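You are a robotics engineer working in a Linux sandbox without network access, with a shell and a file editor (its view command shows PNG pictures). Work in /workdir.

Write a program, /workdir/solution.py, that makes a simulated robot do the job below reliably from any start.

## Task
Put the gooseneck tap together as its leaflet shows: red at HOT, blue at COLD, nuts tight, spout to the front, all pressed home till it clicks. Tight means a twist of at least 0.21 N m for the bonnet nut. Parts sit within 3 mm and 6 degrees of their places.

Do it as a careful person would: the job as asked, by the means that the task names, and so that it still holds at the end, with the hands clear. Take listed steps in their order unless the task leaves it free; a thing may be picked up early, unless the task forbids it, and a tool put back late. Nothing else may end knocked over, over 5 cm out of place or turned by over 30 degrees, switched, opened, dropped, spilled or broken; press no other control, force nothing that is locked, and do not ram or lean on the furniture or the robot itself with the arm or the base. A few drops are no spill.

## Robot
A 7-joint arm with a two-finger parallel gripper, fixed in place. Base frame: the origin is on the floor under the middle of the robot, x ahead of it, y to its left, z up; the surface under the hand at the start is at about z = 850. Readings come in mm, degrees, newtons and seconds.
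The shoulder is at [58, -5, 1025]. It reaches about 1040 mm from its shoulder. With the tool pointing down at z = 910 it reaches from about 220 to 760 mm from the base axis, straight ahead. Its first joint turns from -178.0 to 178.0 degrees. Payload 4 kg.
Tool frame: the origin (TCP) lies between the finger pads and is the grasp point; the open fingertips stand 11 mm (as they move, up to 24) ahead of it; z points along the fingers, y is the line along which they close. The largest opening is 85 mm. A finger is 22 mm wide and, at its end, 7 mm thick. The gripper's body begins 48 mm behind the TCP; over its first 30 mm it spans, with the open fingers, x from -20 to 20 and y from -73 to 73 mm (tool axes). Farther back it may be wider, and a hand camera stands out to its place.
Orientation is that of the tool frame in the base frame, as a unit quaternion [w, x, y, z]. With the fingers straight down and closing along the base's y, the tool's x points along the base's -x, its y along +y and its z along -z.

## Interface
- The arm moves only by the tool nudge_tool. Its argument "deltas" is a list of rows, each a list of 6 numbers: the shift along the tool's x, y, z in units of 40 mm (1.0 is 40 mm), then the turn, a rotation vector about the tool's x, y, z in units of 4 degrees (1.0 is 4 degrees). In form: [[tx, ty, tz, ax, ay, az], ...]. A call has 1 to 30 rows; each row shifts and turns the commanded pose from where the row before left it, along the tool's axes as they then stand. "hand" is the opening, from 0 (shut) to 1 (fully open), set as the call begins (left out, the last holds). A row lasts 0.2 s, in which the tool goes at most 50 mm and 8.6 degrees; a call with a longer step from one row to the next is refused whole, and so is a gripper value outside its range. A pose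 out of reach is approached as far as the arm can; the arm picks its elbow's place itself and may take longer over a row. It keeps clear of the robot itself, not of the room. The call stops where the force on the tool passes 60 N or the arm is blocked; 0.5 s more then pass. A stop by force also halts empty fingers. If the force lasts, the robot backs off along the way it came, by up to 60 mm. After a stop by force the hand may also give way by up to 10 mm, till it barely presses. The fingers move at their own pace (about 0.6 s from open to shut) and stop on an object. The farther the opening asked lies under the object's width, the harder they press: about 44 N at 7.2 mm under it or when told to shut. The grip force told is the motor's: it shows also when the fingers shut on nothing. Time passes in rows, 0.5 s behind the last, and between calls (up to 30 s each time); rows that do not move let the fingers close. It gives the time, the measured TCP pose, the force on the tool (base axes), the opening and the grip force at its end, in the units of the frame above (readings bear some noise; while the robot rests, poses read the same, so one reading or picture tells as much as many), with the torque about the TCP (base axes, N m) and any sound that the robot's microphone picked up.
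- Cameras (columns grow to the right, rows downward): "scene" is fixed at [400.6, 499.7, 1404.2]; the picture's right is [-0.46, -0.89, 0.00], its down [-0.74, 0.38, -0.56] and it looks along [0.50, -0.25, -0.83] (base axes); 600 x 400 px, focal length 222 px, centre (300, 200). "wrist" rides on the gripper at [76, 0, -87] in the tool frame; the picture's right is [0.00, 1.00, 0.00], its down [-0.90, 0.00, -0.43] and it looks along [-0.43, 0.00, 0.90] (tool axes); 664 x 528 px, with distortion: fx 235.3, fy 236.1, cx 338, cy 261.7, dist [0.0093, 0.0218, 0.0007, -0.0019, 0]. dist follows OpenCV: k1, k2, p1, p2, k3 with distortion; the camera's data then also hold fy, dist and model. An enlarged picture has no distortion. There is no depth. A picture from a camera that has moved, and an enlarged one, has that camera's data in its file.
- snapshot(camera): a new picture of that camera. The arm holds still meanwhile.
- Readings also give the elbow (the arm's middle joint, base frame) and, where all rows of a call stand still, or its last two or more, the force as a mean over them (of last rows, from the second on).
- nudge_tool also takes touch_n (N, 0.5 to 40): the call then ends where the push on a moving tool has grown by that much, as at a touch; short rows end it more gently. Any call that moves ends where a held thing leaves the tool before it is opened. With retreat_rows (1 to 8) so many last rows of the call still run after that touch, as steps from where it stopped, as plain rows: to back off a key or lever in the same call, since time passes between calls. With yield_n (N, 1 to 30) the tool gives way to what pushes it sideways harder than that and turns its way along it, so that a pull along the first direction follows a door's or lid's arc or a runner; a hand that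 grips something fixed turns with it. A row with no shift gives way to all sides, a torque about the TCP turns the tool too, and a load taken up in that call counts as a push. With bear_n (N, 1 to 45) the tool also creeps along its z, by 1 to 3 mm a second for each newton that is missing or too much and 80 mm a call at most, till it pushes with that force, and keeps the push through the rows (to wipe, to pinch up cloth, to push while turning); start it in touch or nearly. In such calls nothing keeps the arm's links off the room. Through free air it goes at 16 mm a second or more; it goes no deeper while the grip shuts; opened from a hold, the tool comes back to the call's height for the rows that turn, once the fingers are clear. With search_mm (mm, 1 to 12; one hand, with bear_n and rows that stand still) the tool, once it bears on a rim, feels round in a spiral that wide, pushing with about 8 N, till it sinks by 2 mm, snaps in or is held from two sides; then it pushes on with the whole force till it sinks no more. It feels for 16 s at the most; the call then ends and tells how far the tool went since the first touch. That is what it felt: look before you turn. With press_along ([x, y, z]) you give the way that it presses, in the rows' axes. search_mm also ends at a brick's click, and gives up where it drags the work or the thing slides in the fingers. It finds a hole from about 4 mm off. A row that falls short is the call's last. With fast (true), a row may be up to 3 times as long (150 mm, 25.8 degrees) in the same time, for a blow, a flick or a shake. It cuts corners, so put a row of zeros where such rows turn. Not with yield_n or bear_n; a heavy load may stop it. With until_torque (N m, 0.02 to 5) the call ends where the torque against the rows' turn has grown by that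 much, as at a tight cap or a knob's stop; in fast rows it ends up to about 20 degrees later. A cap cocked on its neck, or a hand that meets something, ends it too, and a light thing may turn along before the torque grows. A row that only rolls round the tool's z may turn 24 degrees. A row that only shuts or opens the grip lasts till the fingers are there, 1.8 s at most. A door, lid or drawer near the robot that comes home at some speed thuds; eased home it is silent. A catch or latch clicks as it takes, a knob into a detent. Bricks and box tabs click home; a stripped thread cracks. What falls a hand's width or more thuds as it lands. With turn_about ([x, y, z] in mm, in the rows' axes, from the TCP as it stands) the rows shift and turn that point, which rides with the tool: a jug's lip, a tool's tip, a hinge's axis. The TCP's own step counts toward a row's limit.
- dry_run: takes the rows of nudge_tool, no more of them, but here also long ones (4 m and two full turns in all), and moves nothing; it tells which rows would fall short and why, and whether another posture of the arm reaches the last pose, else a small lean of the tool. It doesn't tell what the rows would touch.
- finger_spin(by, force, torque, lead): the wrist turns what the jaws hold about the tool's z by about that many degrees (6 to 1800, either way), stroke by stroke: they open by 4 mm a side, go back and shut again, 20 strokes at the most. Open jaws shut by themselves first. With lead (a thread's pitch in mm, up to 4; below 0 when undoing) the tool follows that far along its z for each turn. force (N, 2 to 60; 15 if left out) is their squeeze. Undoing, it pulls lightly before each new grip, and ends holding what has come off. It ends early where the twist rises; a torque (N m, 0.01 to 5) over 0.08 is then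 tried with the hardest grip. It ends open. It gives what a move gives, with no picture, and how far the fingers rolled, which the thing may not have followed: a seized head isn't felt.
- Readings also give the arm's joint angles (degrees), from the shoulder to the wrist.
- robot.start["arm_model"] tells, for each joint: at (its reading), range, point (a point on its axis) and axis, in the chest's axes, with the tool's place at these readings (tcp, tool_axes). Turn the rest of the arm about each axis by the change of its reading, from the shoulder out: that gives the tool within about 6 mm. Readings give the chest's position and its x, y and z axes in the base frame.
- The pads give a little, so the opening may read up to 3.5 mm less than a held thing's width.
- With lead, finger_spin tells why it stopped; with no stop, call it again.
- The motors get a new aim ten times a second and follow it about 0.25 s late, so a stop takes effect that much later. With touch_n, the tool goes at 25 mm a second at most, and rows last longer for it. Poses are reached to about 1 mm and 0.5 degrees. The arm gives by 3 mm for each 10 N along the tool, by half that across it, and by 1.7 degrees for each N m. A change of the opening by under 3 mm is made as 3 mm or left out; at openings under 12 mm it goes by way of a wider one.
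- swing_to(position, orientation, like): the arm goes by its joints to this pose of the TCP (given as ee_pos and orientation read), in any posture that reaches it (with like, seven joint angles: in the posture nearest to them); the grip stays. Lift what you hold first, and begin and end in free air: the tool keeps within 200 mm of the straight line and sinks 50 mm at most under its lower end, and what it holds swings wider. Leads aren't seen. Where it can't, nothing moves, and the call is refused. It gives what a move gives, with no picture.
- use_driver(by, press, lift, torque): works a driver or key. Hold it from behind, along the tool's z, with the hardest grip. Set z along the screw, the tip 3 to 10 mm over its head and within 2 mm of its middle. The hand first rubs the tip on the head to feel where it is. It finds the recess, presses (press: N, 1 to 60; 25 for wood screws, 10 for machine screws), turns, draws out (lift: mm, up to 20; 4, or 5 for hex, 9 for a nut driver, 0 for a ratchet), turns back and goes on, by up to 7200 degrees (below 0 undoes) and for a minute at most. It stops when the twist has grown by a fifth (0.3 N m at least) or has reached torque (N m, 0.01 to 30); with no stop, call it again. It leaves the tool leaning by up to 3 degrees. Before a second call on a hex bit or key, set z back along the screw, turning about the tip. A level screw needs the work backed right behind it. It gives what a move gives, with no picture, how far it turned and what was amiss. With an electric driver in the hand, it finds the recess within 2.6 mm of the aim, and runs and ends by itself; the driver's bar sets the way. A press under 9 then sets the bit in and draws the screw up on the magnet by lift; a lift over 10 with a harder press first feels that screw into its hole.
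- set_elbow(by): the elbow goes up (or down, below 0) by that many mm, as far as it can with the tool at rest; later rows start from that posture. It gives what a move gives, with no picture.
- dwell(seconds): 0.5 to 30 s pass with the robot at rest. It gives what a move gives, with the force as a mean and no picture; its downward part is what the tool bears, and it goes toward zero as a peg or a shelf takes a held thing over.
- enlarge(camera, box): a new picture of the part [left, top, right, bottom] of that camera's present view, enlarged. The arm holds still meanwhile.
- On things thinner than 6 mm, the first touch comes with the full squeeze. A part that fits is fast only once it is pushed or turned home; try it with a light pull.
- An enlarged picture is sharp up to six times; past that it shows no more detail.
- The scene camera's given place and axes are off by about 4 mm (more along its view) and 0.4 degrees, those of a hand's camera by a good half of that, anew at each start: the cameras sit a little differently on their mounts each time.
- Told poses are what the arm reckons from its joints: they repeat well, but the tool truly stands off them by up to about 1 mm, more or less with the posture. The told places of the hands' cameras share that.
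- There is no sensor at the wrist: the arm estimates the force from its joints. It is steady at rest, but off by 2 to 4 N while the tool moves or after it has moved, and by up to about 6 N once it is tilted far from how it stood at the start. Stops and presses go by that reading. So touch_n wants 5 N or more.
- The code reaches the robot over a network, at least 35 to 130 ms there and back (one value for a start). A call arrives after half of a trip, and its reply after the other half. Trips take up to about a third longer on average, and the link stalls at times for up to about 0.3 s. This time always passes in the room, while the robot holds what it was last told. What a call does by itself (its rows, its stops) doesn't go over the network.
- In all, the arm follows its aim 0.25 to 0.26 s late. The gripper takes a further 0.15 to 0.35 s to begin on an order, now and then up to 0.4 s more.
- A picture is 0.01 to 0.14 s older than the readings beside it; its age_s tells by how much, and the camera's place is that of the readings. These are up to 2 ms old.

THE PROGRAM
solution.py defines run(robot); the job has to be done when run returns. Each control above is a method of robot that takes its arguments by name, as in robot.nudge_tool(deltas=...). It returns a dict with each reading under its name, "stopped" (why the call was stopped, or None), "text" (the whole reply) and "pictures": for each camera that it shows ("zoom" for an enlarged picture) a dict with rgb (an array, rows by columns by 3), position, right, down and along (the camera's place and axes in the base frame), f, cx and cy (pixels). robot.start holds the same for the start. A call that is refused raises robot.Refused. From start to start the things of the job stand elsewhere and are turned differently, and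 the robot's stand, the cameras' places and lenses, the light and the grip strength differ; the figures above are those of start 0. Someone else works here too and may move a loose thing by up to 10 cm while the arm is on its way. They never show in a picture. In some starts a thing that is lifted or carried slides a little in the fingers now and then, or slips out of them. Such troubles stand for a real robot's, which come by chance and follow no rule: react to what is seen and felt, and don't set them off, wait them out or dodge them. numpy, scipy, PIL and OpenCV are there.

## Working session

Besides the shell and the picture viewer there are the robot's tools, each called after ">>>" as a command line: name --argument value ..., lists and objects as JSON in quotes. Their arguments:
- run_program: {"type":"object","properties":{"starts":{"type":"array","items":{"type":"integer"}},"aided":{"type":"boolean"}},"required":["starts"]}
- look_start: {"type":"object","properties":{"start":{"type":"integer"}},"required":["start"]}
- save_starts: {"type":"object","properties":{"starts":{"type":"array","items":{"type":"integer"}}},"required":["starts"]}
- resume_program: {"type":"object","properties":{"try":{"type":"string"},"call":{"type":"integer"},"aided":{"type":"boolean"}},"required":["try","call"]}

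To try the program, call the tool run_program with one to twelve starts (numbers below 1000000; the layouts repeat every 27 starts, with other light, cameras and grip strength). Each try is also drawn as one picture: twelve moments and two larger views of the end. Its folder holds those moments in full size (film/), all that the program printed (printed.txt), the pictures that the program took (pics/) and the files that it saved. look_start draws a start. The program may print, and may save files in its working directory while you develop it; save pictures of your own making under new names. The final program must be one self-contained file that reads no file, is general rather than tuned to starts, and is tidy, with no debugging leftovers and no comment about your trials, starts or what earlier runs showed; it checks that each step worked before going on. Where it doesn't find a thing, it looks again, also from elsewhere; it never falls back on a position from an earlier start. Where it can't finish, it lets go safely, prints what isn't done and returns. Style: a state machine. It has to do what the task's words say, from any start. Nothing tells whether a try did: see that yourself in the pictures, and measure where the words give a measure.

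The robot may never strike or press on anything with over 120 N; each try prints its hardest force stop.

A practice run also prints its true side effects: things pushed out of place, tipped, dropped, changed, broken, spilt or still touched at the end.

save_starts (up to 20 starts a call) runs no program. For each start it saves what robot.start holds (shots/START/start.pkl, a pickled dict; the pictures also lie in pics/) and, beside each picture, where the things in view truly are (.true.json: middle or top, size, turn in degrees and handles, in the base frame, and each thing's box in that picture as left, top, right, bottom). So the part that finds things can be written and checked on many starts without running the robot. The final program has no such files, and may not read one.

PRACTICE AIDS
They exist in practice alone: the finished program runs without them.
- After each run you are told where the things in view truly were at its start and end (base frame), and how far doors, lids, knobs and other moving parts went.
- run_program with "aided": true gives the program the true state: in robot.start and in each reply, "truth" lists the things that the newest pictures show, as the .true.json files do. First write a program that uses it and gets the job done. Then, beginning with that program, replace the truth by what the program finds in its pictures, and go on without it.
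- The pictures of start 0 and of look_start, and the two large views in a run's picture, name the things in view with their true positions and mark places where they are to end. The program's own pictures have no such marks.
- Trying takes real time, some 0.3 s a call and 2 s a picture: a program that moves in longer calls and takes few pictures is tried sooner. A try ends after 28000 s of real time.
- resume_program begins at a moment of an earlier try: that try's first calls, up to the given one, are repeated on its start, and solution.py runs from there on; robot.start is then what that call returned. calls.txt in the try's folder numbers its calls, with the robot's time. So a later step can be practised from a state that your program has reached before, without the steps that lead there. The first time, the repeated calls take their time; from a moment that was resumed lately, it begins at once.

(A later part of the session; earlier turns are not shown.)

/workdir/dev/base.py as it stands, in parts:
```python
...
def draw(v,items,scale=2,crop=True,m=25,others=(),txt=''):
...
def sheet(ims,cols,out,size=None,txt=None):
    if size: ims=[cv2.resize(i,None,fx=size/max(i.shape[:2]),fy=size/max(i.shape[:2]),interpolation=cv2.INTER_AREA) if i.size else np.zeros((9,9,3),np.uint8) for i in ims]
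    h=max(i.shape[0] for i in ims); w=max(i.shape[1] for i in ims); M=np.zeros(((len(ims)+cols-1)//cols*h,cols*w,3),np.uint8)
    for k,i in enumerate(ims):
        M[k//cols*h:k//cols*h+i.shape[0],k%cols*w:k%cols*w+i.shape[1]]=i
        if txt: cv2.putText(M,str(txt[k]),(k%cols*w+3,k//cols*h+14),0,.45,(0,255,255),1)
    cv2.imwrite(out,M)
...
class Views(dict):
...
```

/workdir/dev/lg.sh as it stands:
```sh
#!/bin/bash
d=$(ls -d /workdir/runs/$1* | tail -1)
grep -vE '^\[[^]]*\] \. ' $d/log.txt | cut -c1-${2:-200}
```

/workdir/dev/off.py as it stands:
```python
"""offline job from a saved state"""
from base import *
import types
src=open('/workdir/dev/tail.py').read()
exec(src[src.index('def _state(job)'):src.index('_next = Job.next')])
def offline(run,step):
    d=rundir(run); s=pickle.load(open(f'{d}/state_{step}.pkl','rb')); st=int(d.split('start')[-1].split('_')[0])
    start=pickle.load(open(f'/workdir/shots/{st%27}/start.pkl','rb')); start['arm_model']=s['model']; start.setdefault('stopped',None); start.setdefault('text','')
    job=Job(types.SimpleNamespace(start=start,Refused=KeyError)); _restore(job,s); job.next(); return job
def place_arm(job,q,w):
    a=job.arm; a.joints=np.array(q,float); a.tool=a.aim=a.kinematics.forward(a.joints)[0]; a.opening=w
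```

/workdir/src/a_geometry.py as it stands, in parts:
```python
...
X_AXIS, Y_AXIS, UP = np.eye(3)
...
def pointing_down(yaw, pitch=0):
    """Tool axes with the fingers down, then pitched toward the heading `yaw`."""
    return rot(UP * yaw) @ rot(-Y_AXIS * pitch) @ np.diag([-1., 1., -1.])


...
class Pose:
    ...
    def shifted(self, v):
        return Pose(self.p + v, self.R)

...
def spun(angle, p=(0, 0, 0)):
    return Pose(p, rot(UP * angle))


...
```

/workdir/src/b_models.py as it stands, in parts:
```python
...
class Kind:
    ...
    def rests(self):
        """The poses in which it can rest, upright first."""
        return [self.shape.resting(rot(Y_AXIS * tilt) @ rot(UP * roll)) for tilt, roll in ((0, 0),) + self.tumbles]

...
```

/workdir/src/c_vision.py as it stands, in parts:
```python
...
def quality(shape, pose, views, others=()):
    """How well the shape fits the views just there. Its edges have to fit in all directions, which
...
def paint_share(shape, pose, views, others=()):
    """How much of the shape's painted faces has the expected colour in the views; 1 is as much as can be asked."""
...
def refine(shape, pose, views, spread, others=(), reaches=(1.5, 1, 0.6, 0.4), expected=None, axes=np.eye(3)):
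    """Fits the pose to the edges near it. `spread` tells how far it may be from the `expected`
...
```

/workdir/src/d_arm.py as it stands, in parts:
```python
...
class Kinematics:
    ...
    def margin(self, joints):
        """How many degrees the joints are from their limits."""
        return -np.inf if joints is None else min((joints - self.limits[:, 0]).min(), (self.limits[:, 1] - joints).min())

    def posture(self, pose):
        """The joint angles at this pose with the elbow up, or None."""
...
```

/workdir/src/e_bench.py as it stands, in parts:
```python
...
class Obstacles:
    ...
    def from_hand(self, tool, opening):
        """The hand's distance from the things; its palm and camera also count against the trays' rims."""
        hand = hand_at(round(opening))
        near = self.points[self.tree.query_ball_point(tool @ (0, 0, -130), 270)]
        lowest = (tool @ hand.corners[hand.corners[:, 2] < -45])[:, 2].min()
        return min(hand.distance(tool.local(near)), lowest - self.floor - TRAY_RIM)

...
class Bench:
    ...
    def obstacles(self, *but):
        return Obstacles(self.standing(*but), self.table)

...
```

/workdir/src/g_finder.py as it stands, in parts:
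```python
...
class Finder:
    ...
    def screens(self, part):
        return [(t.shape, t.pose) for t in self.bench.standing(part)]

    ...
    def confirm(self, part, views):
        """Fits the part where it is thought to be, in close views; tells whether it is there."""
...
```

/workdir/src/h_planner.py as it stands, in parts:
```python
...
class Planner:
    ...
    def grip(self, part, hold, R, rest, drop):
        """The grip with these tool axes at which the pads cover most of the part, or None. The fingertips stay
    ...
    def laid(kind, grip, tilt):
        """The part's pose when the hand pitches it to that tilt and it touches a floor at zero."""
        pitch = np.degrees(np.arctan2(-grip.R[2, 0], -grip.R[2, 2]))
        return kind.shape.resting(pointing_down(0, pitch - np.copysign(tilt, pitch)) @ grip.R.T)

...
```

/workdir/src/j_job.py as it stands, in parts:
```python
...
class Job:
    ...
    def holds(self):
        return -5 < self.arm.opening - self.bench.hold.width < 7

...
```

```bash
cd /workdir; dev/lg.sh 020_start0 200 | awk '/#### step 10/,/#### step 11/' | head -50; dev/lg.sh 020_start14 200 | awk '/#### step 8/,/#### step 11/' | head -80
```

```text
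[328 1251s] #### step 10 after call 328
[328 1251s] == LOCATE hot button
[333 1261s] confirm hot button 0.03 [596.3 -61. 865.7] 12.0 90.0 None
[337 1271s] find trim tray [(0.88, ([493., -98., 864.]), 0), (0.52, ([488., -96., 864.]), 0), (0.51, ([490., -98., 864.]), 0)]
[337 1273s] find hot button [(0.84, ([584., -60., 863.]), 180), (0.81, ([584., -60., 858.]), 0), (0.49, ([582., -60., 862.]), 90)]
[337 1274s] find cold button [(0.57, ([595., 7., 864.]), 90), (0.4, ([594., 8., 862.]), 172), (0.39, ([594., 7., 863.]), 0)]
[343 1291s] confirm hot button 0.72 [584. -60. 863.1] -0.0 180.0 None
[343 1291s] == PICK hot button
[345 1298s] plan 176 [8.07 6.77 -11.45] 40 135 31 90 45
[347 1301s] hover 0.0 [-0.15 0.07 -0.01]
[347 1301s] !! SETBACK PICK hot button the hot button is not where it was
[347 1301s] == RECOVER hot button
[350 1304s] == LOCATE hot button
[354 1312s] confirm hot button 0.81 [584. -60. 863.6] -0.0 180.0 None
[354 1312s] == PICK hot button
[356 1319s] plan 177 [8.07 6.77 -11.45] 40 135 31 90 45
[358 1322s] hover 0.0 [0.11 -0.79 0.05]
[358 1322s] !! SETBACK PICK hot button the hot button is not where it was
[358 1322s] == RECOVER hot button
[363 1331s] == LOCATE hot button
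[367 1339s] confirm hot button 0.81 [583.8 -59.9 863.6] 0.0 180.0 None
[367 1339s] == PICK hot button
[369 1347s] plan 177 [8.07 6.77 -11.45] -140 135 31 90 45
[371 1350s] hover 0.86 [0.11 0.63 -0.01]
[374 1356s] == SET_DOWN hot button
[375 1357s] in hand [(0.83, ([-0.3, 0.3, 0.6]), ([-0., 0.1, -1.3])), (0.79, ([-1.3, 0.3, 1.7]), ([0., 0.2, -2.])), (0.71, ([-1.4, 0.4, 1.8]), ([-0.2, 1.1, -0.4]))]
[378 1368s] release [429.2 -190.16 882.1] 45 90
[382 1376s] == LOCATE hot button
[387 1388s] confirm hot button 0.84 [439.3 -172.9 865.5] 59.9 90.0 None
[387 1388s] == PICK hot button
[389 1395s] plan 93 [-18.53 -0. 23.86] -180 54 31 0 36
[391 1398s] hover 0.89 [1.13 0.54 -0.09]
[394 1403s] == SET_DOWN hot button
[395 1404s] in hand [(0.85, ([0.2, 0.1, 0.8]), ([0., -0.1, 0.5])), (0.76, ([-0.2, 0.1, 1.4]), ([-0., 0., 0.5])), (0.49, ([-0.1, -0.7, 5.2]), ([1.2, 9.7, 3.8]))]
[396 1410s] release [507.89 -173. 880.27] 54 0
[400 1418s] == LOCATE hot button
[404 1426s] confirm hot button 0.84 [518.1 -155.9 863.6] 59.5 0.0 None
[404 1426s] == PICK hot button
[406 1431s] plan 21 [0. 0. 31.81] -180 0 31 None 0
[408 1434s] hover 0.82 [0.23 -0.19 -0.01]
[411 1439s] == INSERT hot button
[413 1444s] in hand [(0.74, ([0.2, 0.2, 0.]), ([0.1, -0., 0.])), (0.66, ([0.4, 0.2, -0.2]), ([0.1, 0.1, 0.3])), (0.59, ([0.4, 0.1, -0.2]), ([0.8, 0.2, 0.]))]
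[414 1446s] body 0.48 0.52 [0. 0. 0.] [0.33 -0.24 0.] 0.1
[417 1450s] at entry [0.43 -0.16 9.3] 0.1
[419 1455s] touch at gap 1.8 [0.22 -0.61 1.8]
[421 1461s] pressed to gap 1.5 [0.73 -0.65 1.5] 0
[424 1466s] == CHECK hot button
[428 1476s] confirm tap body 0.5 [563.5 186.8 940.9] 60.3 0.0 | truth off [15.5 -8.2 55.9] yaw 61.0 tilt 0
[428 1476s] check 0.65 [0.09 -0.4 1.51] 0.3 0.0 False False
[428 1476s] == PRESS hot button
[260 1107s] #### step 8 after call 260
[260 1107s] == LOCATE cross handle
[264 1119s] confirm cross handle 0.68 [439.8 -54.5 867.] 50.6 0.0 | truth off [0.8 0.5 -0.] yaw -40.0 tilt 0
[264 1119s] == PICK cross handle
[266 1125s] plan 12 [0. 0. 26.3] 45 0 47.8 None 0
[268 1127s] hover 0.72 [-0.56 0. 0.]
[271 1132s] == INSERT cross handle
[273 1138s] in hand [(0.67, ([0.3, 0.5, 0.1]), ([0.2, -0.1, 0.3])), (0.6, ([0.4, 0.6, -0.]), ([0.2, -0., 0.3])), (0.55, ([0.5, 0.6, -0.1]), ([0.4, -0.1, 0.1]))]
[274 1141s] body 0.64 0.6 [0. 0. 0.] [-0.16 -0.22 0.] -0.01
[277 1146s] at entry [-0.22 -0.32 17.71] 0.2
[278 1150s] touch at gap 1.6 [0.27 -0.73 1.61]
[280 1155s] pressed to gap 0.3 [0.22 -0.75 0.32] 1
[283 1160s] == CHECK cross handle
[287 1168s] confirm tap body 0.54 [524.3 142.1 939.6] 80.4 0.0 | truth off [16.3 -0.9 54.6] yaw 81.0 tilt 0
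[287 1169s] check 0.64 [-0.12 -0.11 0.31] 0.4 0.0 True False
[287 1169s] == NEXT cross handle
[287 1169s] #### step 9 after call 287
[287 1169s] == LOCATE cross handle
[291 1181s] confirm cross handle 0.49 [526.2 -18.7 862.8] 83.2 6.2 | truth off [0.2 0.3 -0.2] yaw -169.0 tilt 6
[291 1181s] == PICK cross handle
[293 1186s] plan 37 [0. 0. 26.3] -225 0 47.8 None 6
[295 1188s] hover 0.59 [-0.22 -0.3 0.01]
[296 1191s] !! SETBACK PICK cross handle the fingers have not got the cross handle
[296 1191s] == RECOVER cross handle
[299 1194s] == LOCATE cross handle
[303 1205s] confirm cross handle 0.25 [523.6 -13.9 862.7] -269.9 10.3 | truth off [-2.4 5.1 -0.3] yaw -169.0 tilt 6
[307 1221s] find cross handle [(0.36, ([528., -17., 865.]), 37), (0.33, ([527., -16., 866.]), 145), (0.27, ([518., -17., 864.]), 40)]
[311 1236s] confirm cross handle 0.33 [526.5 -17.3 864.4] -179.4 32.7 | truth off [0.5 1.7 1.4] yaw -169.0 tilt 6
[311 1236s] == PICK cross handle
[313 1244s] plan 94 [-6.4 6.4 24.71] -45 45 47.8 0 14
[315 1246s] hover 0.2 [0.08 0.1 -0.]
[318 1252s] == SET_DOWN cross handle
[319 1254s] in hand [(0.12, ([-0.3, 0.1, -0.2]), ([0., 0., -1.4])), (0.15, ([0.9, -0., -3.5]), ([-0., -0.1, -1.9])), (0.32, ([-4.1, 0.6, 2.3]), ([-1.7, -16., -0.2]))]
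[321 1265s] release [525.5 456.25 881.45] 29 1
[325 1273s] == LOCATE cross handle
[329 1277s] confirm cross handle 0.7 [520.9 462.8 868.1] -194.3 0.0 | truth off [-5.1 481.8 5.1] yaw -169.0 tilt 6
[329 1277s] == PICK cross handle
[331 1280s] plan 9 [0. 0. 26.3] -45 0 47.8 None 0
[333 1282s] hover 0.69 [0.05 -0.46 -0.02]
[336 1288s] == INSERT cross handle
[338 1293s] in hand [(0.65, ([0.5, 0.5, 0.3]), ([0.2, -0.2, 0.9])), (0.59, ([0.5, 0.5, 0.3]), ([0.2, -0.4, 1.])), (0.57, ([0., 0.9, 0.3]), ([-0.3, -1.5, 0.1]))]
[339 1296s] body 0.62 0.64 [-1. 0. 0.] [-0.68 -0.14 0.] 0.04
[342 1300s] at entry [-0.04 0.32 16.84] 0.1
[343 1305s] touch at gap 2.5 [0.19 -0.57 2.53]
[345 1311s] pressed to gap 1.4 [0.59 -1.23 1.43] 0
[348 1317s] == CHECK cross handle
[352 1325s] confirm tap body 0.55 [524.5 141.8 939.6] 80.3 0.0 | truth off [16.5 -1.2 54.6] yaw 81.0 tilt 0
[352 1326s] check again 0.63 [0.18 -0.2 2.1]
[356 1337s] check 0.5 [0.47 -0.26 1.25] 0.4 0.1 False False
[356 1337s] == PRESS cross handle
[362 1355s] == CHECK cross handle
[366 1366s] confirm tap body 0.54 [524.1 142.4 939.6] 80.6 0.0 | truth off [16.1 -0.6 54.6] yaw 81.0 tilt 0
[366 1366s] check 0.53 [0.18 -0.54 0.42] 0.4 0.4 True False
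[366 1366s] == NEXT cross handle
[366 1366s] #### step 10 after call 366
[366 1366s] == LOCATE hot button
[371 1385s] confirm hot button 0.71 [598.8 -8.7 857.5] 87.0 90.0 | truth off [0.8 1.3 -1.5] yaw -2.0 tilt 90
[371 1385s] == PICK hot button
[374 1392s] plan 196 [-16.91 0. 10.4] 0 90 31 90 0
[376 1395s] hover 0.79 [-0.34 0.36 0.02]
[379 1400s] == SET_DOWN hot button
[380 1400s] in hand [(0.51, ([-0., 0.3, -0.4]), ([0., 0., -0.6])), (0.46, ([0.5, 0.3, -1.2]), ([0., 0.1, -0.9])), (0.39, ([0.5, 0.4, -1.2]), ([-0., 0.2, -0.1]))]
[381 1404s] release [481.32 -225.65 880.16] 0 90
[385 1412s] == LOCATE hot button
[389 1419s] confirm hot button 0.8 [480.9 -229.8 863.8] 89.8 90.0 | truth off [-117.1 -219.8 4.8] yaw -2.0 tilt 90
[389 1419s] == PICK hot button
[391 1425s] plan 96 [-15.88 -0.04 26.49] 0 37 31 0 53
[393 1428s] hover -0.02 [-0.22 -0.41 0.]
[393 1428s] !! SETBACK PICK hot button the hot button is not where it was
[393 1428s] == RECOVER hot button
[396 1431s] == LOCATE hot button
[400 1438s] confirm hot button 0.8 [480.8 -229.9 863.4] -269.9 90.0 | truth off [-117.2 -219.9 4.4] yaw -2.0 tilt 90
[400 1438s] == PICK hot button
[402 1444s] plan 97 [-15.88 -0.04 26.49] 0 37 31 0 53
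[404 1447s] hover -0.04 [-0.22 -0.37 0.]
[404 1447s] !! SETBACK PICK hot button the hot button is not where it was
[404 1447s] == RECOVER hot button
[409 1454s] == LOCATE hot button
[413 1462s] confirm hot button 0.79 [481.3 -229.9 863.6] 89.8 90.0 | truth off [-116.7 -219.9 4.6] yaw -2.0 tilt 90
[413 1462s] == PICK hot button
```

```bash
cd /workdir; cat dev/show.py dev/base.py; awk '/^\[29[3-9] /' runs/020_start14/log.txt | cut -c1-250; awk '/^\[5(59|6[0-9]|7[0-9]) /' runs/020_start7/log.txt | cut -c1-250
```

```text
from base import *
V=Views(sys.argv[1]); ns=[int(a) for a in sys.argv[2:]]
sheet([V[n].rgb[...,::-1] for n in ns],min(len(ns),4 if len(ns)>9 else 3),'/workdir/dev/m1.png',400 if len(ns)>9 else 500,txt=ns)
import pickle,sys,glob,json,time
for f in sorted(glob.glob('/workdir/src/[a-y]_*.py')): exec(compile(open(f).read(),f,'exec'))
np.set_printoptions(precision=2,suppress=True,linewidth=170)
def draw(v,items,scale=2,crop=True,m=25,others=(),txt=''):
    im=cv2.resize(np.ascontiguousarray(v.rgb[...,::-1]),None,fx=scale,fy=scale,interpolation=cv2.INTER_CUBIC); A=[]
    for sh,pose in items:
        U=(v.project(pose@v.visible_edges(sh,pose,others)[0])+.5)*scale-.5; A.append(U)
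        for u in U: cv2.circle(im,(int(u[0]*16),int(u[1]*16)),int(4*scale+8),(0,255,0),-1,cv2.LINE_AA,4)
    U=np.vstack(A) if A else []
    if crop and len(U):
        lo=np.maximum(U.min(0)-m,0).astype(int); hi=(U.max(0)+m).astype(int); im=im[lo[1]:hi[1],lo[0]:hi[0]].copy()
    return im
def sheet(ims,cols,out,size=None,txt=None):
    if size: ims=[cv2.resize(i,None,fx=size/max(i.shape[:2]),fy=size/max(i.shape[:2]),interpolation=cv2.INTER_AREA) if i.size else np.zeros((9,9,3),np.uint8) for i in ims]
    h=max(i.shape[0] for i in ims); w=max(i.shape[1] for i in ims); M=np.zeros(((len(ims)+cols-1)//cols*h,cols*w,3),np.uint8)
    for k,i in enumerate(ims):
        M[k//cols*h:k//cols*h+i.shape[0],k%cols*w:k%cols*w+i.shape[1]]=i
        if txt: cv2.putText(M,str(txt[k]),(k%cols*w+3,k//cols*h+14),0,.45,(0,255,255),1)
    cv2.imwrite(out,M)
def loadpic(run,n):
    d=json.load(open(f'/workdir/runs/{run}/pics/{n:03d}_zoom.json')); d['rgb']=cv2.imread(f'/workdir/runs/{run}/pics/{n:03d}_zoom.png')[...,::-1].copy(); return d
def mkview(pic,mount,off,w=85):
    told=Pose(np.array(pic['position'])-off,np.array([pic['right'],pic['down'],pic['along']]).T)
    return View(pic,told@Pose(mount[:3],rot(mount[3:])),told@MOUNT.inverse(),w)
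def truth(start,name):
    th={}
    for cam in ('scene','wrist'):
        for t in json.load(open(f'/workdir/shots/{start%27}/pics/000_{cam}.true.json'))['things']:
            if name in t['name']: th[tuple(t['centre'])]=t
    return list(th.values())
def rundir(run):
    return run if run.startswith('/') else sorted(glob.glob(f'/workdir/runs/{run}*'))[-1]
class Views(dict):
    def __init__(s,run):
        d=rundir(run); s.info={}; V=pickle.load(open(d+'/views.pkl','rb'))
        files=sorted(glob.glob(d+'/pics/*_zoom.png'),key=lambda f:int(f.split('/')[-1].split('_')[0]))
        files=files[-len(V):]
        for v,f in zip(V,files): s.info[v['n']]=(v,f)
    def __missing__(s,n):
        v,f=s.info[n]; s[n]=View(dict(rgb=cv2.imread(f)[...,::-1].copy(),f=v['f'],cx=v['c'][0],cy=v['c'][1]),Pose(*v['camera']),[(hand_at(round(v['w'])),Pose(*v['tool']))]); s[n].tool=Pose(*v['tool']); s[n].point=v['point']; return s[n]
def alltruth(start):
    th={}
    for cam in ('scene','wrist'):
        for t in json.load(open(f'/workdir/shots/{start%27}/pics/000_{cam}.true.json'))['things']: th[(t['name'],tuple(t['centre']))]=t
    return list(th.values())
def survey_views(start,calibrated=True):
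    d=f'/workdir/runs/013_start{start}'; V=Views(d); vs=[V[n] for n in sorted(V.info)[:8]]
    import os
    if calibrated and os.path.exists(d+'/cal.pkl'):
        c=pickle.load(open(d+'/cal.pkl','rb'))
        for v in vs: v.camera=v.camera@Pose(c['p'],c['R'])
        return vs,Pose(*c['body'])
    t=truth(start,'tap body')[0]
    return vs,spun(t['yaw'],np.r_[t['centre'][:2],850])
def note(*a,**k): print(*a)
def true_place(*a): return ''
[293 1186s] . nudge_ {deltas: 6} p=[525.8 -17.2 962.5] yaw=-142 tilt=6.3 F=[-0.5 -0.3 1.] M=[-0.02 -0.37 -0.14] w=47.7/0.2 q=[4 23 4 94 4 60 35] 
[293 1186s] plan 37 [0. 0. 26.3] -225 0 47.8 None 6
[294 1188s] . nudge_ {deltas: 11, touch_n: 8} p=[525.7 -17.5 914.3] yaw=-142 tilt=6.3 F=[0.9 1.1 -0.4] M=[-0.27 -0.18 0.07] w=47.7/0.0 q=[4 26 3 98 5 52 34] 
[295 1188s] . picture [526. -19. 863.] 36 from [580. 35. 1004.]
[295 1188s] hover 0.59 [-0.22 -0.3 0.01]
[296 1191s] . nudge_ {deltas: 11, touch_n: 8} p=[525.2 -17.9 883.1] yaw=-142 tilt=6.1 F=[-0.2 0.6 2.] M=[-0.09 -0.01 0.1] w=47.7/0.1 q=[3 29 3 101 5 47 35] stopped in row 11: the force on the tool changed by as much 
[296 1191s] !! SETBACK PICK cross handle the fingers have not got the cross handle
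[296 1191s] == RECOVER cross handle
[297 1191s] . nudge_ {deltas: 2} p=[525.3 -17.9 883.2] yaw=-142 tilt=6.2 F=[0. 0.5 2.] M=[-0.09 -0.02 0.09] w=47.7/0.5 q=[3 29 3 101 5 47 34] 
[298 1192s] . nudge_ {deltas: 2, hand: 0.56} p=[525.3 -17.8 883.2] yaw=-142 tilt=6.2 F=[0.1 0.5 1.9] M=[-0.09 0. 0.1] w=47.7/0.4 q=[3 29 3 101 5 47 34] 
[299 1194s] . nudge_ {deltas: 7} p=[525. -18. 961.8] yaw=-142 tilt=6.3 F=[0.7 -0.8 -1.3] M=[0. -0.08 -0.04] w=47.7/0.1 q=[3 23 3 94 5 60 36] 
[299 1194s] == LOCATE cross handle
[559 1722s] . nudge_ {deltas: 7} p=[449.8 -296.6 962.6] yaw=-121 tilt=53.2 F=[0.1 -0.2 -1.9] M=[0.33 0. -0.05] w=17.6/37.8 q=[90 -57 126 77 -8 79 108] 
[559 1722s] == SET_DOWN cold button
[560 1723s] . picture [459. -281. 947.] 21 from [438. -319. 1077.]
[560 1723s] in hand [(0.53, ([0., -0., 0.2]), ([-0., 0., 0.1])), (0.52, ([-0.3, -0., 0.7]), ([-0., -0., 0.])), (0.44, ([-0.3, -0., 0.7]), ([-0., -0., 0.]))]
[561 1726s] . set_el {by: 200} p=[450. -296.6 962.5] yaw=-121 tilt=53.1 F=[1. -0.5 -1.4] M=[0.38 0.09 0.21] w=17.6/37.6 q=[111 -47 173 76 -38 91 133] ['out of reach, approached as far as the arm can: row 1']
[562 1728s] . set_el {by: 200} p=[449.8 -296.6 962.2] yaw=-121 tilt=53.2 F=[1. -0.4 -1.4] M=[0.38 0.09 0.21] w=17.6/38.0 q=[111 -47 173 76 -38 91 133] ['out of reach, approached as far as the arm can: row 1']
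[563 1729s] . set_el {by: 200} p=[449.8 -296.6 962.3] yaw=-121 tilt=53.2 F=[1. -0.5 -1.4] M=[0.39 0.09 0.21] w=17.6/37.7 q=[111 -47 173 76 -38 91 133] ['out of reach, approached as far as the arm can: row 1']
[564 1729s] . set_el {by: 200} p=[449.8 -296.6 962.3] yaw=-121 tilt=53.2 F=[1.1 -0.4 -1.4] M=[0.38 0.1 0.21] w=17.6/37.3 q=[111 -47 173 76 -38 91 133] ['out of reach, approached as far as the arm can: row 1']
[565 1731s] . set_el {by: 200} p=[449.8 -296.6 962.3] yaw=-121 tilt=53.2 F=[1. -0.4 -1.5] M=[0.39 0.09 0.21] w=17.6/37.9 q=[111 -47 173 76 -38 91 133] ['out of reach, approached as far as the arm can: row 1']
[565 1731s] !! SETBACK SET_DOWN cold button there is no way to the place
[565 1731s] == RECOVER cold button
[566 1732s] . nudge_ {deltas: 2} p=[449.8 -296.6 962.3] yaw=-121 tilt=53.2 F=[1. -0.4 -1.4] M=[0.38 0.09 0.2] w=17.6/37.8 q=[111 -47 173 76 -38 91 133] 
[567 1733s] . nudge_ {deltas: 2} p=[449.8 -296.6 962.3] yaw=-121 tilt=53.2 F=[1. -0.4 -1.4] M=[0.38 0.1 0.21] w=17.6/37.8 q=[111 -47 173 76 -38 91 133] 
[567 1733s] == SET_DOWN cold button
[568 1733s] . picture [459. -281. 946.] 21 from [438. -319. 1076.]
[568 1734s] in hand [(0.51, ([-0.2, 0., 0.]), ([-0., -0., 0.2])), (0.5, ([-0.5, 0., 0.5]), ([0., -0.1, 0.2])), (0.53, ([-1., 0., 1.1]), ([-0.1, -0.4, 0.1]))]
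[569 1735s] . set_el {by: 200} p=[449.8 -296.6 962.3] yaw=-121 tilt=53.2 F=[1. -0.4 -1.4] M=[0.38 0.1 0.2] w=17.6/38.3 q=[111 -47 173 76 -38 91 133] ['out of reach, approached as far as the arm can: row 1']
[570 1736s] . set_el {by: 200} p=[449.8 -296.6 962.3] yaw=-121 tilt=53.2 F=[1. -0.4 -1.5] M=[0.39 0.08 0.21] w=17.6/37.7 q=[111 -47 173 76 -38 91 133] ['out of reach, approached as far as the arm can: row 1']
[571 1737s] . set_el {by: 200} p=[449.8 -296.6 962.3] yaw=-121 tilt=53.2 F=[1. -0.5 -1.4] M=[0.38 0.09 0.21] w=17.6/37.6 q=[111 -47 173 76 -38 91 133] ['out of reach, approached as far as the arm can: row 1']
[572 1738s] . set_el {by: 200} p=[449.8 -296.6 962.3] yaw=-121 tilt=53.2 F=[1. -0.4 -1.4] M=[0.38 0.09 0.21] w=17.6/38.0 q=[111 -47 173 76 -38 91 133] ['out of reach, approached as far as the arm can: row 1']
[573 1740s] . set_el {by: 200} p=[449.8 -296.6 962.3] yaw=-121 tilt=53.2 F=[0.9 -0.4 -1.4] M=[0.37 0.1 0.21] w=17.6/37.6 q=[111 -47 173 76 -38 91 133] ['out of reach, approached as far as the arm can: row 1']
[573 1740s] !! SETBACK SET_DOWN cold button there is no way to the place
[573 1740s] == GIVE_UP cold button
[574 1741s] . nudge_ {deltas: 2} p=[449.5 -296.2 964.5] yaw=-121 tilt=53.2 F=[1.3 -0.1 -1.8] M=[0.39 0.05 0.12] w=17.6/37.4 q=[110 -47 170 76 -36 91 131] 
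[575 1742s] . set_el {by: 200} p=[449.6 -296.1 964.4] yaw=-121 tilt=53.2 F=[1.3 -0.1 -1.8] M=[0.39 0.05 0.13] w=17.6/38.4 q=[110 -47 170 76 -36 91 131] ['out of reach, approached as far as the arm can: row 1']
[576 1743s] . nudge_ {deltas: 3} p=[449.5 -296.1 964.4] yaw=-121 tilt=53.2 F=[0.4 0. -3.] M=[0.46 0.08 0.04] w=17.6/37.9 q=[109 -47 168 76 -35 90 131] 
[577 1748s] . nudge_ {deltas: 23, touch_n: 7} p=[449.7 -296.6 879.8] yaw=-121 tilt=53.0 F=[1.1 0. -0.4] M=[0.09 0.08 0.24] w=17.6/37.9 q=[99 -57 149 79 -21 75 126] 
[578 1749s] . nudge_ {deltas: 2, hand: 0.29} p=[449.6 -296.6 879.8] yaw=-121 tilt=53.0 F=[0.9 0.3 -0.8] M=[0.09 0.1 0.25] w=25.6/0.0 q=[99 -57 149 79 -21 75 126] 
[579 1751s] . nudge_ {deltas: 7} p=[450.1 -295.7 960.7] yaw=-121 tilt=53.0 F=[0. -0.3 -2.3] M=[0.36 0. -0.08] w=25.6/0.1 q=[98 -50 147 77 -22 83 121] 
```

```bash
cd /workdir/dev; python3 show.py 020_start0 347 358 371; cp m1.png m2.png; python3 show.py 020_start14 393 295 289; python3 -c "
import cv2,numpy as np
a,b=cv2.imread('m2.png'),cv2.imread('m1.png'); w=min(a.shape[1],b.shape[1]); cv2.imwrite('m3.png',np.vstack([a[:,:w],b[:,:w]]))"
```

```text
(no output)
```

View /workdir/dev/m3.png

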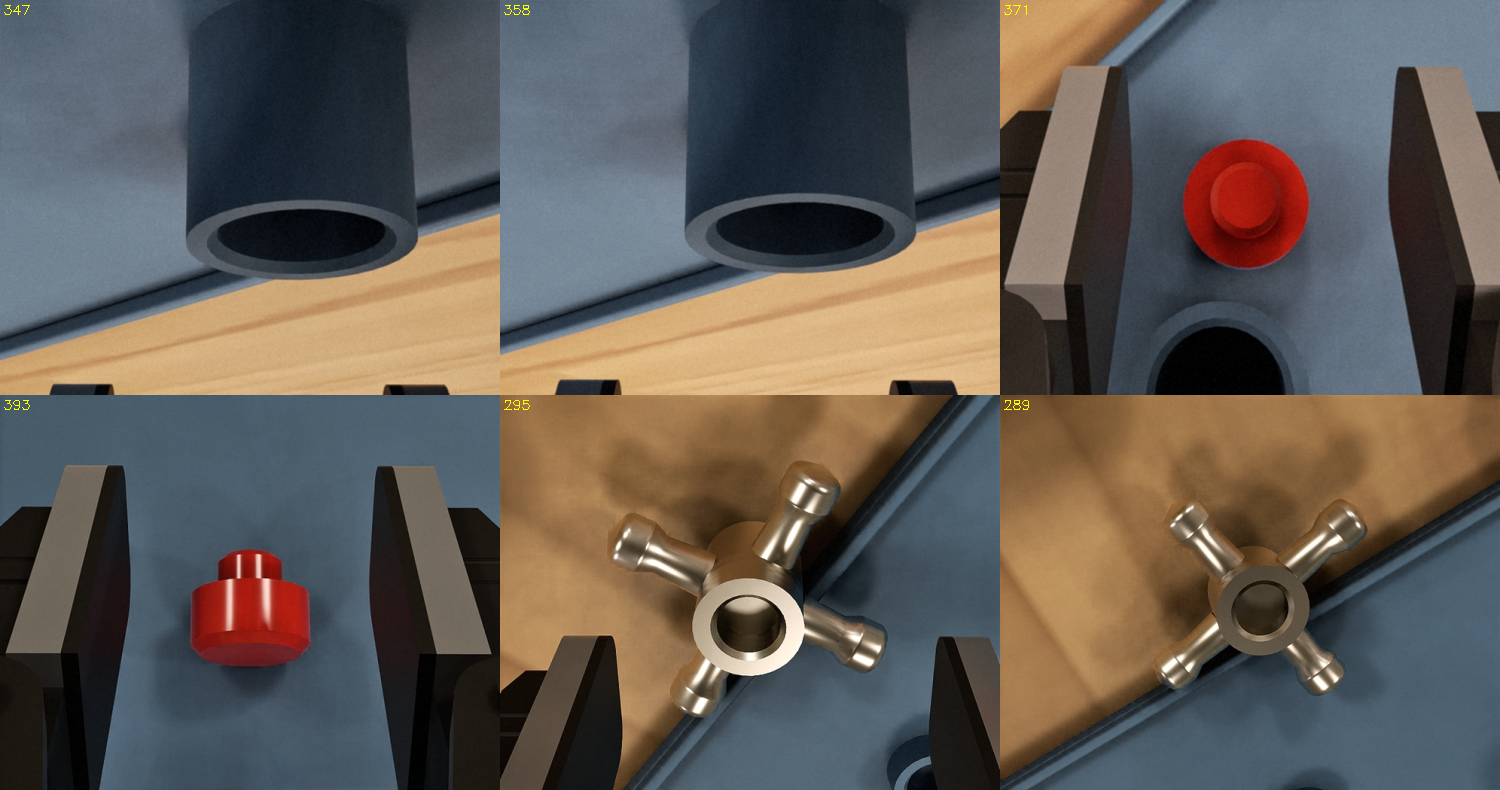

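```bash
cd /workdir; awk '/^\[(5[2-5][0-9]) /' runs/020_start7/log.txt | grep -v picture | cut -c1-210 | sed -e 's/F=\[[^]]*\] M=\[[^]]*\]//' | tail -36
cd dev; cat > t9.py <<'EOF'
from off import *
job=offline('020_start14',10); V=Views('020_start14'); part=job.part; part.upright=False
part.pose=spun(89.8,(480.9,-229.8,855))@part.kind.rests[1]
job.finder.confirm(part,[V[387],V[389]])
ims=[draw(V[393],[(part.shape,part.pose)],2)]
v=V[393]; o=job.finder.screens(part)
print(quality(part.shape,part.pose,[v],o),paint_share(part.shape,part.pose,[v],o))
pose = refine(part.shape, part.pose, [v], (0.3, 0.3, 0.05, 0.1, 0.1, 1), o, (1, 0.6, 0.4))
print(quality(part.shape,pose,[v],o), pose.p-part.pose.p)
ims+=[draw(V[393],[(part.shape,pose)],2)]
ims+=[draw(V[n],[(t.shape,t.pose) for t in job.trays[1:]],1,crop=False) for n in (295,289)]
sheet(ims,2,'m1.png',500)
EOF
grep -E '^\[38[5-9] .*picture' ../runs/020_start14/log.txt; python3 t9.py
```

```text
[530 1663s] . nudge_ {deltas: 2, hand: 0.36} p=[361.6 -41.1 987.6] yaw=-250 tilt=20.3  w=31.7/0.0 q=[7 14 37 108 -22 78 -32] 
[531 1664s] . set_el {by: 200} p=[361.6 -41.1 987.6] yaw=-250 tilt=20.3  w=31.7/0.1 q=[7 14 37 108 -22 78 -32] ['out of reach, approached as far as the arm can: row 1']
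[532 1668s] . nudge_ {deltas: 30} p=[338.9 -47. 1076.4] yaw=-124 tilt=47.1  w=31.7/0.0 q=[61 -54 63 121 9 60 56] 
[533 1670s] . nudge_ {deltas: 12} p=[335. -49. 958.5] yaw=-100 tilt=60.0  w=31.7/0.1 q=[78 -80 84 118 22 67 75] 
[533 1670s] plan 191 [2.51 -14.25 -8.35] -260 120 31 90 60
[534 1673s] . nudge_ {deltas: 13, touch_n: 8} p=[335.4 -48.5 898.6] yaw=-100 tilt=60.0  w=31.7/0.1 q=[79 -86 91 120 29 64 77] 
[535 1674s] hover 0.78 [-0.05 -0.07 0.01]
[536 1676s] . nudge_ {deltas: 8, touch_n: 8} p=[335.5 -49. 872.1] yaw=-100 tilt=60.0  w=31.7/0.0 q=[79 -88 94 120 32 63 79] 
[537 1680s] . nudge_ {deltas: 2, hand: 0.0} p=[335.3 -49.3 872.2] yaw=-100 tilt=60.0  w=17.6/38.1 q=[79 -88 94 120 32 63 79] 
[538 1683s] . nudge_ {deltas: 7} p=[334.6 -49.4 960.3] yaw=-100 tilt=60.0  w=17.6/37.3 q=[78 -80 84 118 21 67 75] 
[538 1683s] == SET_DOWN cold button
[539 1684s] in hand [(0.83, ([0.1, 0.2, 0.3]), ([-0., -0.1, -0.4])), (0.76, ([-0.1, 0.2, 0.5]), ([-0., -0.1, -0.5])), (0.69, ([-0.1, 0.2, 0.5]), ([-0., -0.3, -0.1]))]
[540 1687s] . set_el {by: 200} p=[334.9 -49.5 960.1] yaw=-100 tilt=60.0  w=17.6/38.0 q=[83 -50 117 118 -11 65 120] 
[541 1693s] . nudge_ {deltas: 23} p=[467.8 -267.1 964.8] yaw=-120 tilt=30.1  w=17.6/38.0 q=[140 -36 144 87 48 82 51] 
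[541 1693s] release [468.22 -266.82 882.61] 30 90
[542 1695s] . nudge_ {deltas: 6} p=[467.7 -266.4 922.6] yaw=-120 tilt=30.1  w=17.6/37.9 q=[141 -39 145 90 51 77 47] 
[543 1698s] . nudge_ {deltas: 15, touch_n: 7} p=[467.7 -266.8 882.7] yaw=-120 tilt=30.1  w=17.6/37.5 q=[142 -43 147 92 53 73 43] 
[544 1699s] . nudge_ {deltas: 2, hand: 0.33} p=[467.6 -266.8 882.8] yaw=-120 tilt=30.1  w=28.4/0.0 q=[142 -43 147 92 53 73 43] 
[545 1701s] . nudge_ {deltas: 7} p=[467.8 -267. 964.5] yaw=-120 tilt=30.1  w=28.4/0.2 q=[140 -36 144 87 48 82 51] 
[545 1701s] == LOCATE cold button
[546 1701s] . set_el {by: 200} p=[467.9 -267. 964.2] yaw=-120 tilt=30.2  w=28.4/0.0 q=[144 -35 151 86 45 80 54] ['out of reach, approached as far as the arm can: row 1']
[547 1703s] . nudge_ {deltas: 7} p=[459.4 -281.5 988.6] yaw=-120 tilt=0.4  w=28.4/0.1 q=[116 -32 136 83 23 74 78] 
[549 1704s] . set_el {by: 200} p=[459.6 -281.5 988.6] yaw=-120 tilt=0.4  w=28.4/0.0 q=[130 -28 161 82 9 72 90] ['out of reach, approached as far as the arm can: row 1']
[550 1705s] . nudge_ {deltas: 6} p=[491. -403.9 968.1] yaw=-140 tilt=0.0  w=28.4/0.1 q=[120 -45 148 60 22 81 72] 
[551 1709s] confirm cold button 0.71 [459.7 -279.3 864.1] 59.7 90.0 | truth off [122.7 -244.3 7.1] yaw -152.0 tilt 180
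[551 1709s] == PICK cold button
[552 1712s] . nudge_ {deltas: 2, hand: 0.36} p=[491.1 -403.8 968.1] yaw=-140 tilt=0.0  w=31.7/0.0 q=[120 -45 148 60 22 81 72] 
[553 1713s] . set_el {by: 200} p=[491.1 -403.9 968.2] yaw=-140 tilt=0.0  w=31.7/0.1 q=[123 -44 154 60 18 80 75] ['out of reach, approached as far as the arm can: row 1']
[554 1715s] . nudge_ {deltas: 12} p=[450. -295.4 960.8] yaw=-120 tilt=52.6  w=31.7/0.1 q=[90 -57 127 77 -8 79 109] 
[554 1715s] plan 93 [2.78 -15.63 26.49] -260 37 31 0 53
[555 1717s] . nudge_ {deltas: 12, touch_n: 8} p=[450.5 -295.5 909.4] yaw=-120 tilt=52.6  w=31.7/0.1 q=[90 -61 128 79 -6 75 112] 
[556 1717s] hover 0.69 [-0.26 -0.33 -0.]
[557 1719s] . nudge_ {deltas: 9, touch_n: 8} p=[450.3 -295.6 879.8] yaw=-121 tilt=53.1  w=31.7/0.0 q=[91 -64 130 80 -5 72 114] 
[558 1720s] . nudge_ {deltas: 2, hand: 0.0} p=[450.3 -295.6 880.] yaw=-121 tilt=53.1  w=17.6/37.8 q=[91 -64 130 80 -5 72 114] 
[559 1722s] . nudge_ {deltas: 7} p=[449.8 -296.6 962.6] yaw=-121 tilt=53.2  w=17.6/37.8 q=[90 -57 126 77 -8 79 108] 
[559 1722s] == SET_DOWN cold button
[387 1413s] . picture [481. -229. 863.] 25 from [492. -301. 1074.]
[389 1415s] . picture [481. -229. 863.] 25 from [363. -227. 1054.]
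confirm hot button 0.8 [ 480.9 -229.8  863.8] 89.8 90.0 
-0.0364889607241147 1.2066172
-0.04995187562142622 [-0.22 -0.21  0.  ]
```

View /workdir/dev/m1.png

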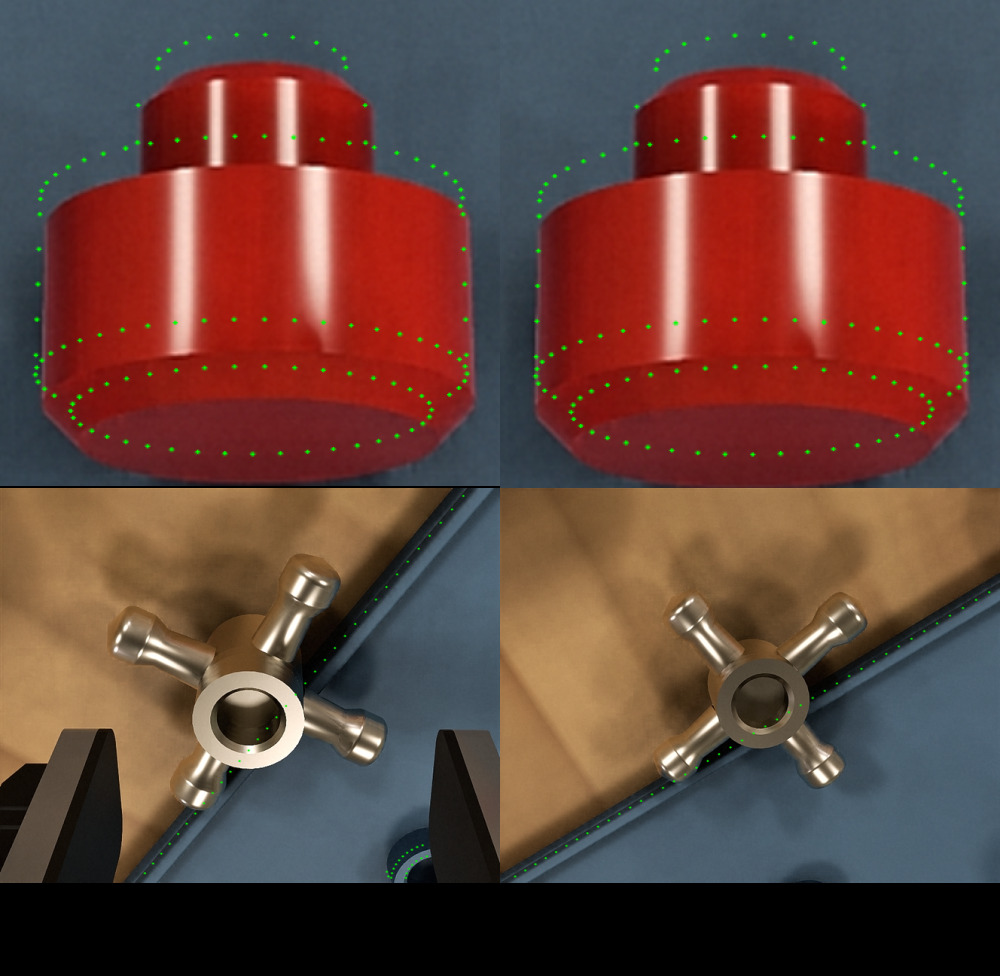

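```bash
cd /workdir; for d in runs/019* runs/020*; do echo $d $(grep -o 'q=\[[^]]*\]' $d/log.txt | tr -d 'q=[]' | awk '{a=($3<0?-$3:$3); if(a>m)m=a; if(a>50)n++; if($2<lo)lo=$2} END{print "max q3",m,"n>50",n+0,"min q2",lo+0}'); done
cd dev; cat > t10.py <<'EOF'
from off import *
job=offline('020_start7',11); part=job.part; part.upright=False; P=job.planner
for z in (857.4,856.7):
  part.pose=Pose((337.8,-34.9,z-7.5))@part.kind.rests[2]
  obs=job.bench.obstacles(part); hold=part.kind.holds[0]
  for pitch in (144,135,127,120,-144,-135,-127,-120):
    out=[]
    for side in hold.sides:
        R=pointing_down(side,pitch); rest=P.laid(part.kind,Pose((0,0,0),R),90).shifted(-UP*1.2)
        g=P.grip(part,hold,R,rest,7)
        if g is None: out.append('g'); continue
        t=part.pose@g; m=min(P.kinematics.margin(P.kinematics.posture(t.shifted(UP*r))) for r in (0,85)); room=min(obs.from_hand(t.shifted(UP*r),25) for r in (0,20,45,80))
        out.append(f'{max(m,-9):.0f}/{room:.0f}')
    print(pitch,*out)
EOF
python3 t10.py
```

```text
runs/019_start0 max q3 63 n>50 3 min q2 0
runs/019_start14 max q3 70 n>50 20 min q2 0
runs/019_start23 max q3 69 n>50 2 min q2 -5
runs/019_start26 max q3 80 n>50 1 min q2 -7
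runs/020_start0 max q3 66 n>50 6 min q2 0
runs/020_start14 max q3 68 n>50 2 min q2 0
runs/020_start26 max q3 81 n>50 1 min q2 -7
runs/020_start7 max q3 173 n>50 52 min q2 -88
144 g g g g g g g g g g g g g g g g g g
135 -2/-17 -0/-14 7/-7 12/-4 16/-1 8/-1 -4/-3 -9/-6 -9/-7 -9/-7 -9/-7 -9/-11 -9/-17 -0/-17 12/-31 15/-42 11/-32 5/-31
127 -2/-22 -1/-14 6/-7 10/-3 13/-1 11/0 -2/-3 -9/-6 -9/-6 -9/-7 -9/-6 -9/-9 -9/-17 2/-17 13/-23 13/-38 10/-32 4/-30
120 -2/-23 -1/-13 5/-6 9/-3 11/-1 8/1 -1/-3 -9/-5 -9/-7 -9/-6 -9/-8 -9/-8 -9/-17 4/-17 9/-17 11/-30 9/-31 4/-32
-144 g g g g g g g g g g g g g g g g g g
-135 -9/-7 -9/-7 -9/-11 -9/-17 -0/-17 12/-31 22/-42 25/-32 20/-31 17/-17 18/-14 21/-7 26/-4 19/-1 8/-1 -4/-3 -9/-6 -9/-7
-127 -9/-13 -9/-13 -9/-13 -9/-17 2/-17 15/-23 26/-38 19/-32 13/-30 11/-22 11/-14 15/-13 21/-13 23/-13 11/-13 -2/-13 -9/-13 -9/-13
-120 -9/-29 -9/-29 -9/-29 -9/-29 4/-29 17/-29 22/-30 14/-31 8/-32 5/-29 5/-29 9/-29 16/-29 24/-29 14/-29 -1/-29 -9/-29 -9/-29
144 g g g g g g g g g g g g g g g g g g
135 -2/-17 -0/-14 7/-7 12/-4 16/-1 8/-1 -4/-3 -9/-6 -9/-7 -9/-7 -9/-7 -9/-11 -9/-17 -0/-17 12/-31 15/-42 11/-33 5/-30
127 -2/-23 -1/-14 6/-7 10/-3 13/-1 11/-0 -2/-3 -9/-5 -9/-7 -9/-8 -9/-7 -9/-9 -9/-17 2/-17 12/-22 12/-38 9/-32 4/-30
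120 -2/-23 -1/-12 5/-6 9/-3 10/-1 8/1 -1/-3 -9/-5 -9/-7 -9/-7 -9/-9 -9/-9 -9/-17 3/-17 9/-17 11/-30 9/-30 4/-32
-144 g g g g g g g g g g g g g g g g g g
-135 -9/-7 -9/-7 -9/-11 -9/-17 -0/-17 12/-31 22/-42 25/-33 20/-30 18/-17 18/-14 21/-7 27/-4 19/-1 8/-1 -4/-3 -9/-6 -9/-7
-127 -9/-14 -9/-14 -9/-14 -9/-17 2/-17 15/-22 26/-38 19/-32 13/-30 11/-23 11/-14 15/-14 21/-14 23/-14 11/-14 -3/-14 -9/-14 -9/-14
-120 -9/-30 -9/-30 -9/-30 -9/-30 4/-30 17/-30 22/-30 14/-30 8/-32 5/-30 6/-30 9/-30 16/-30 24/-30 14/-30 -1/-30 -9/-30 -9/-30
```

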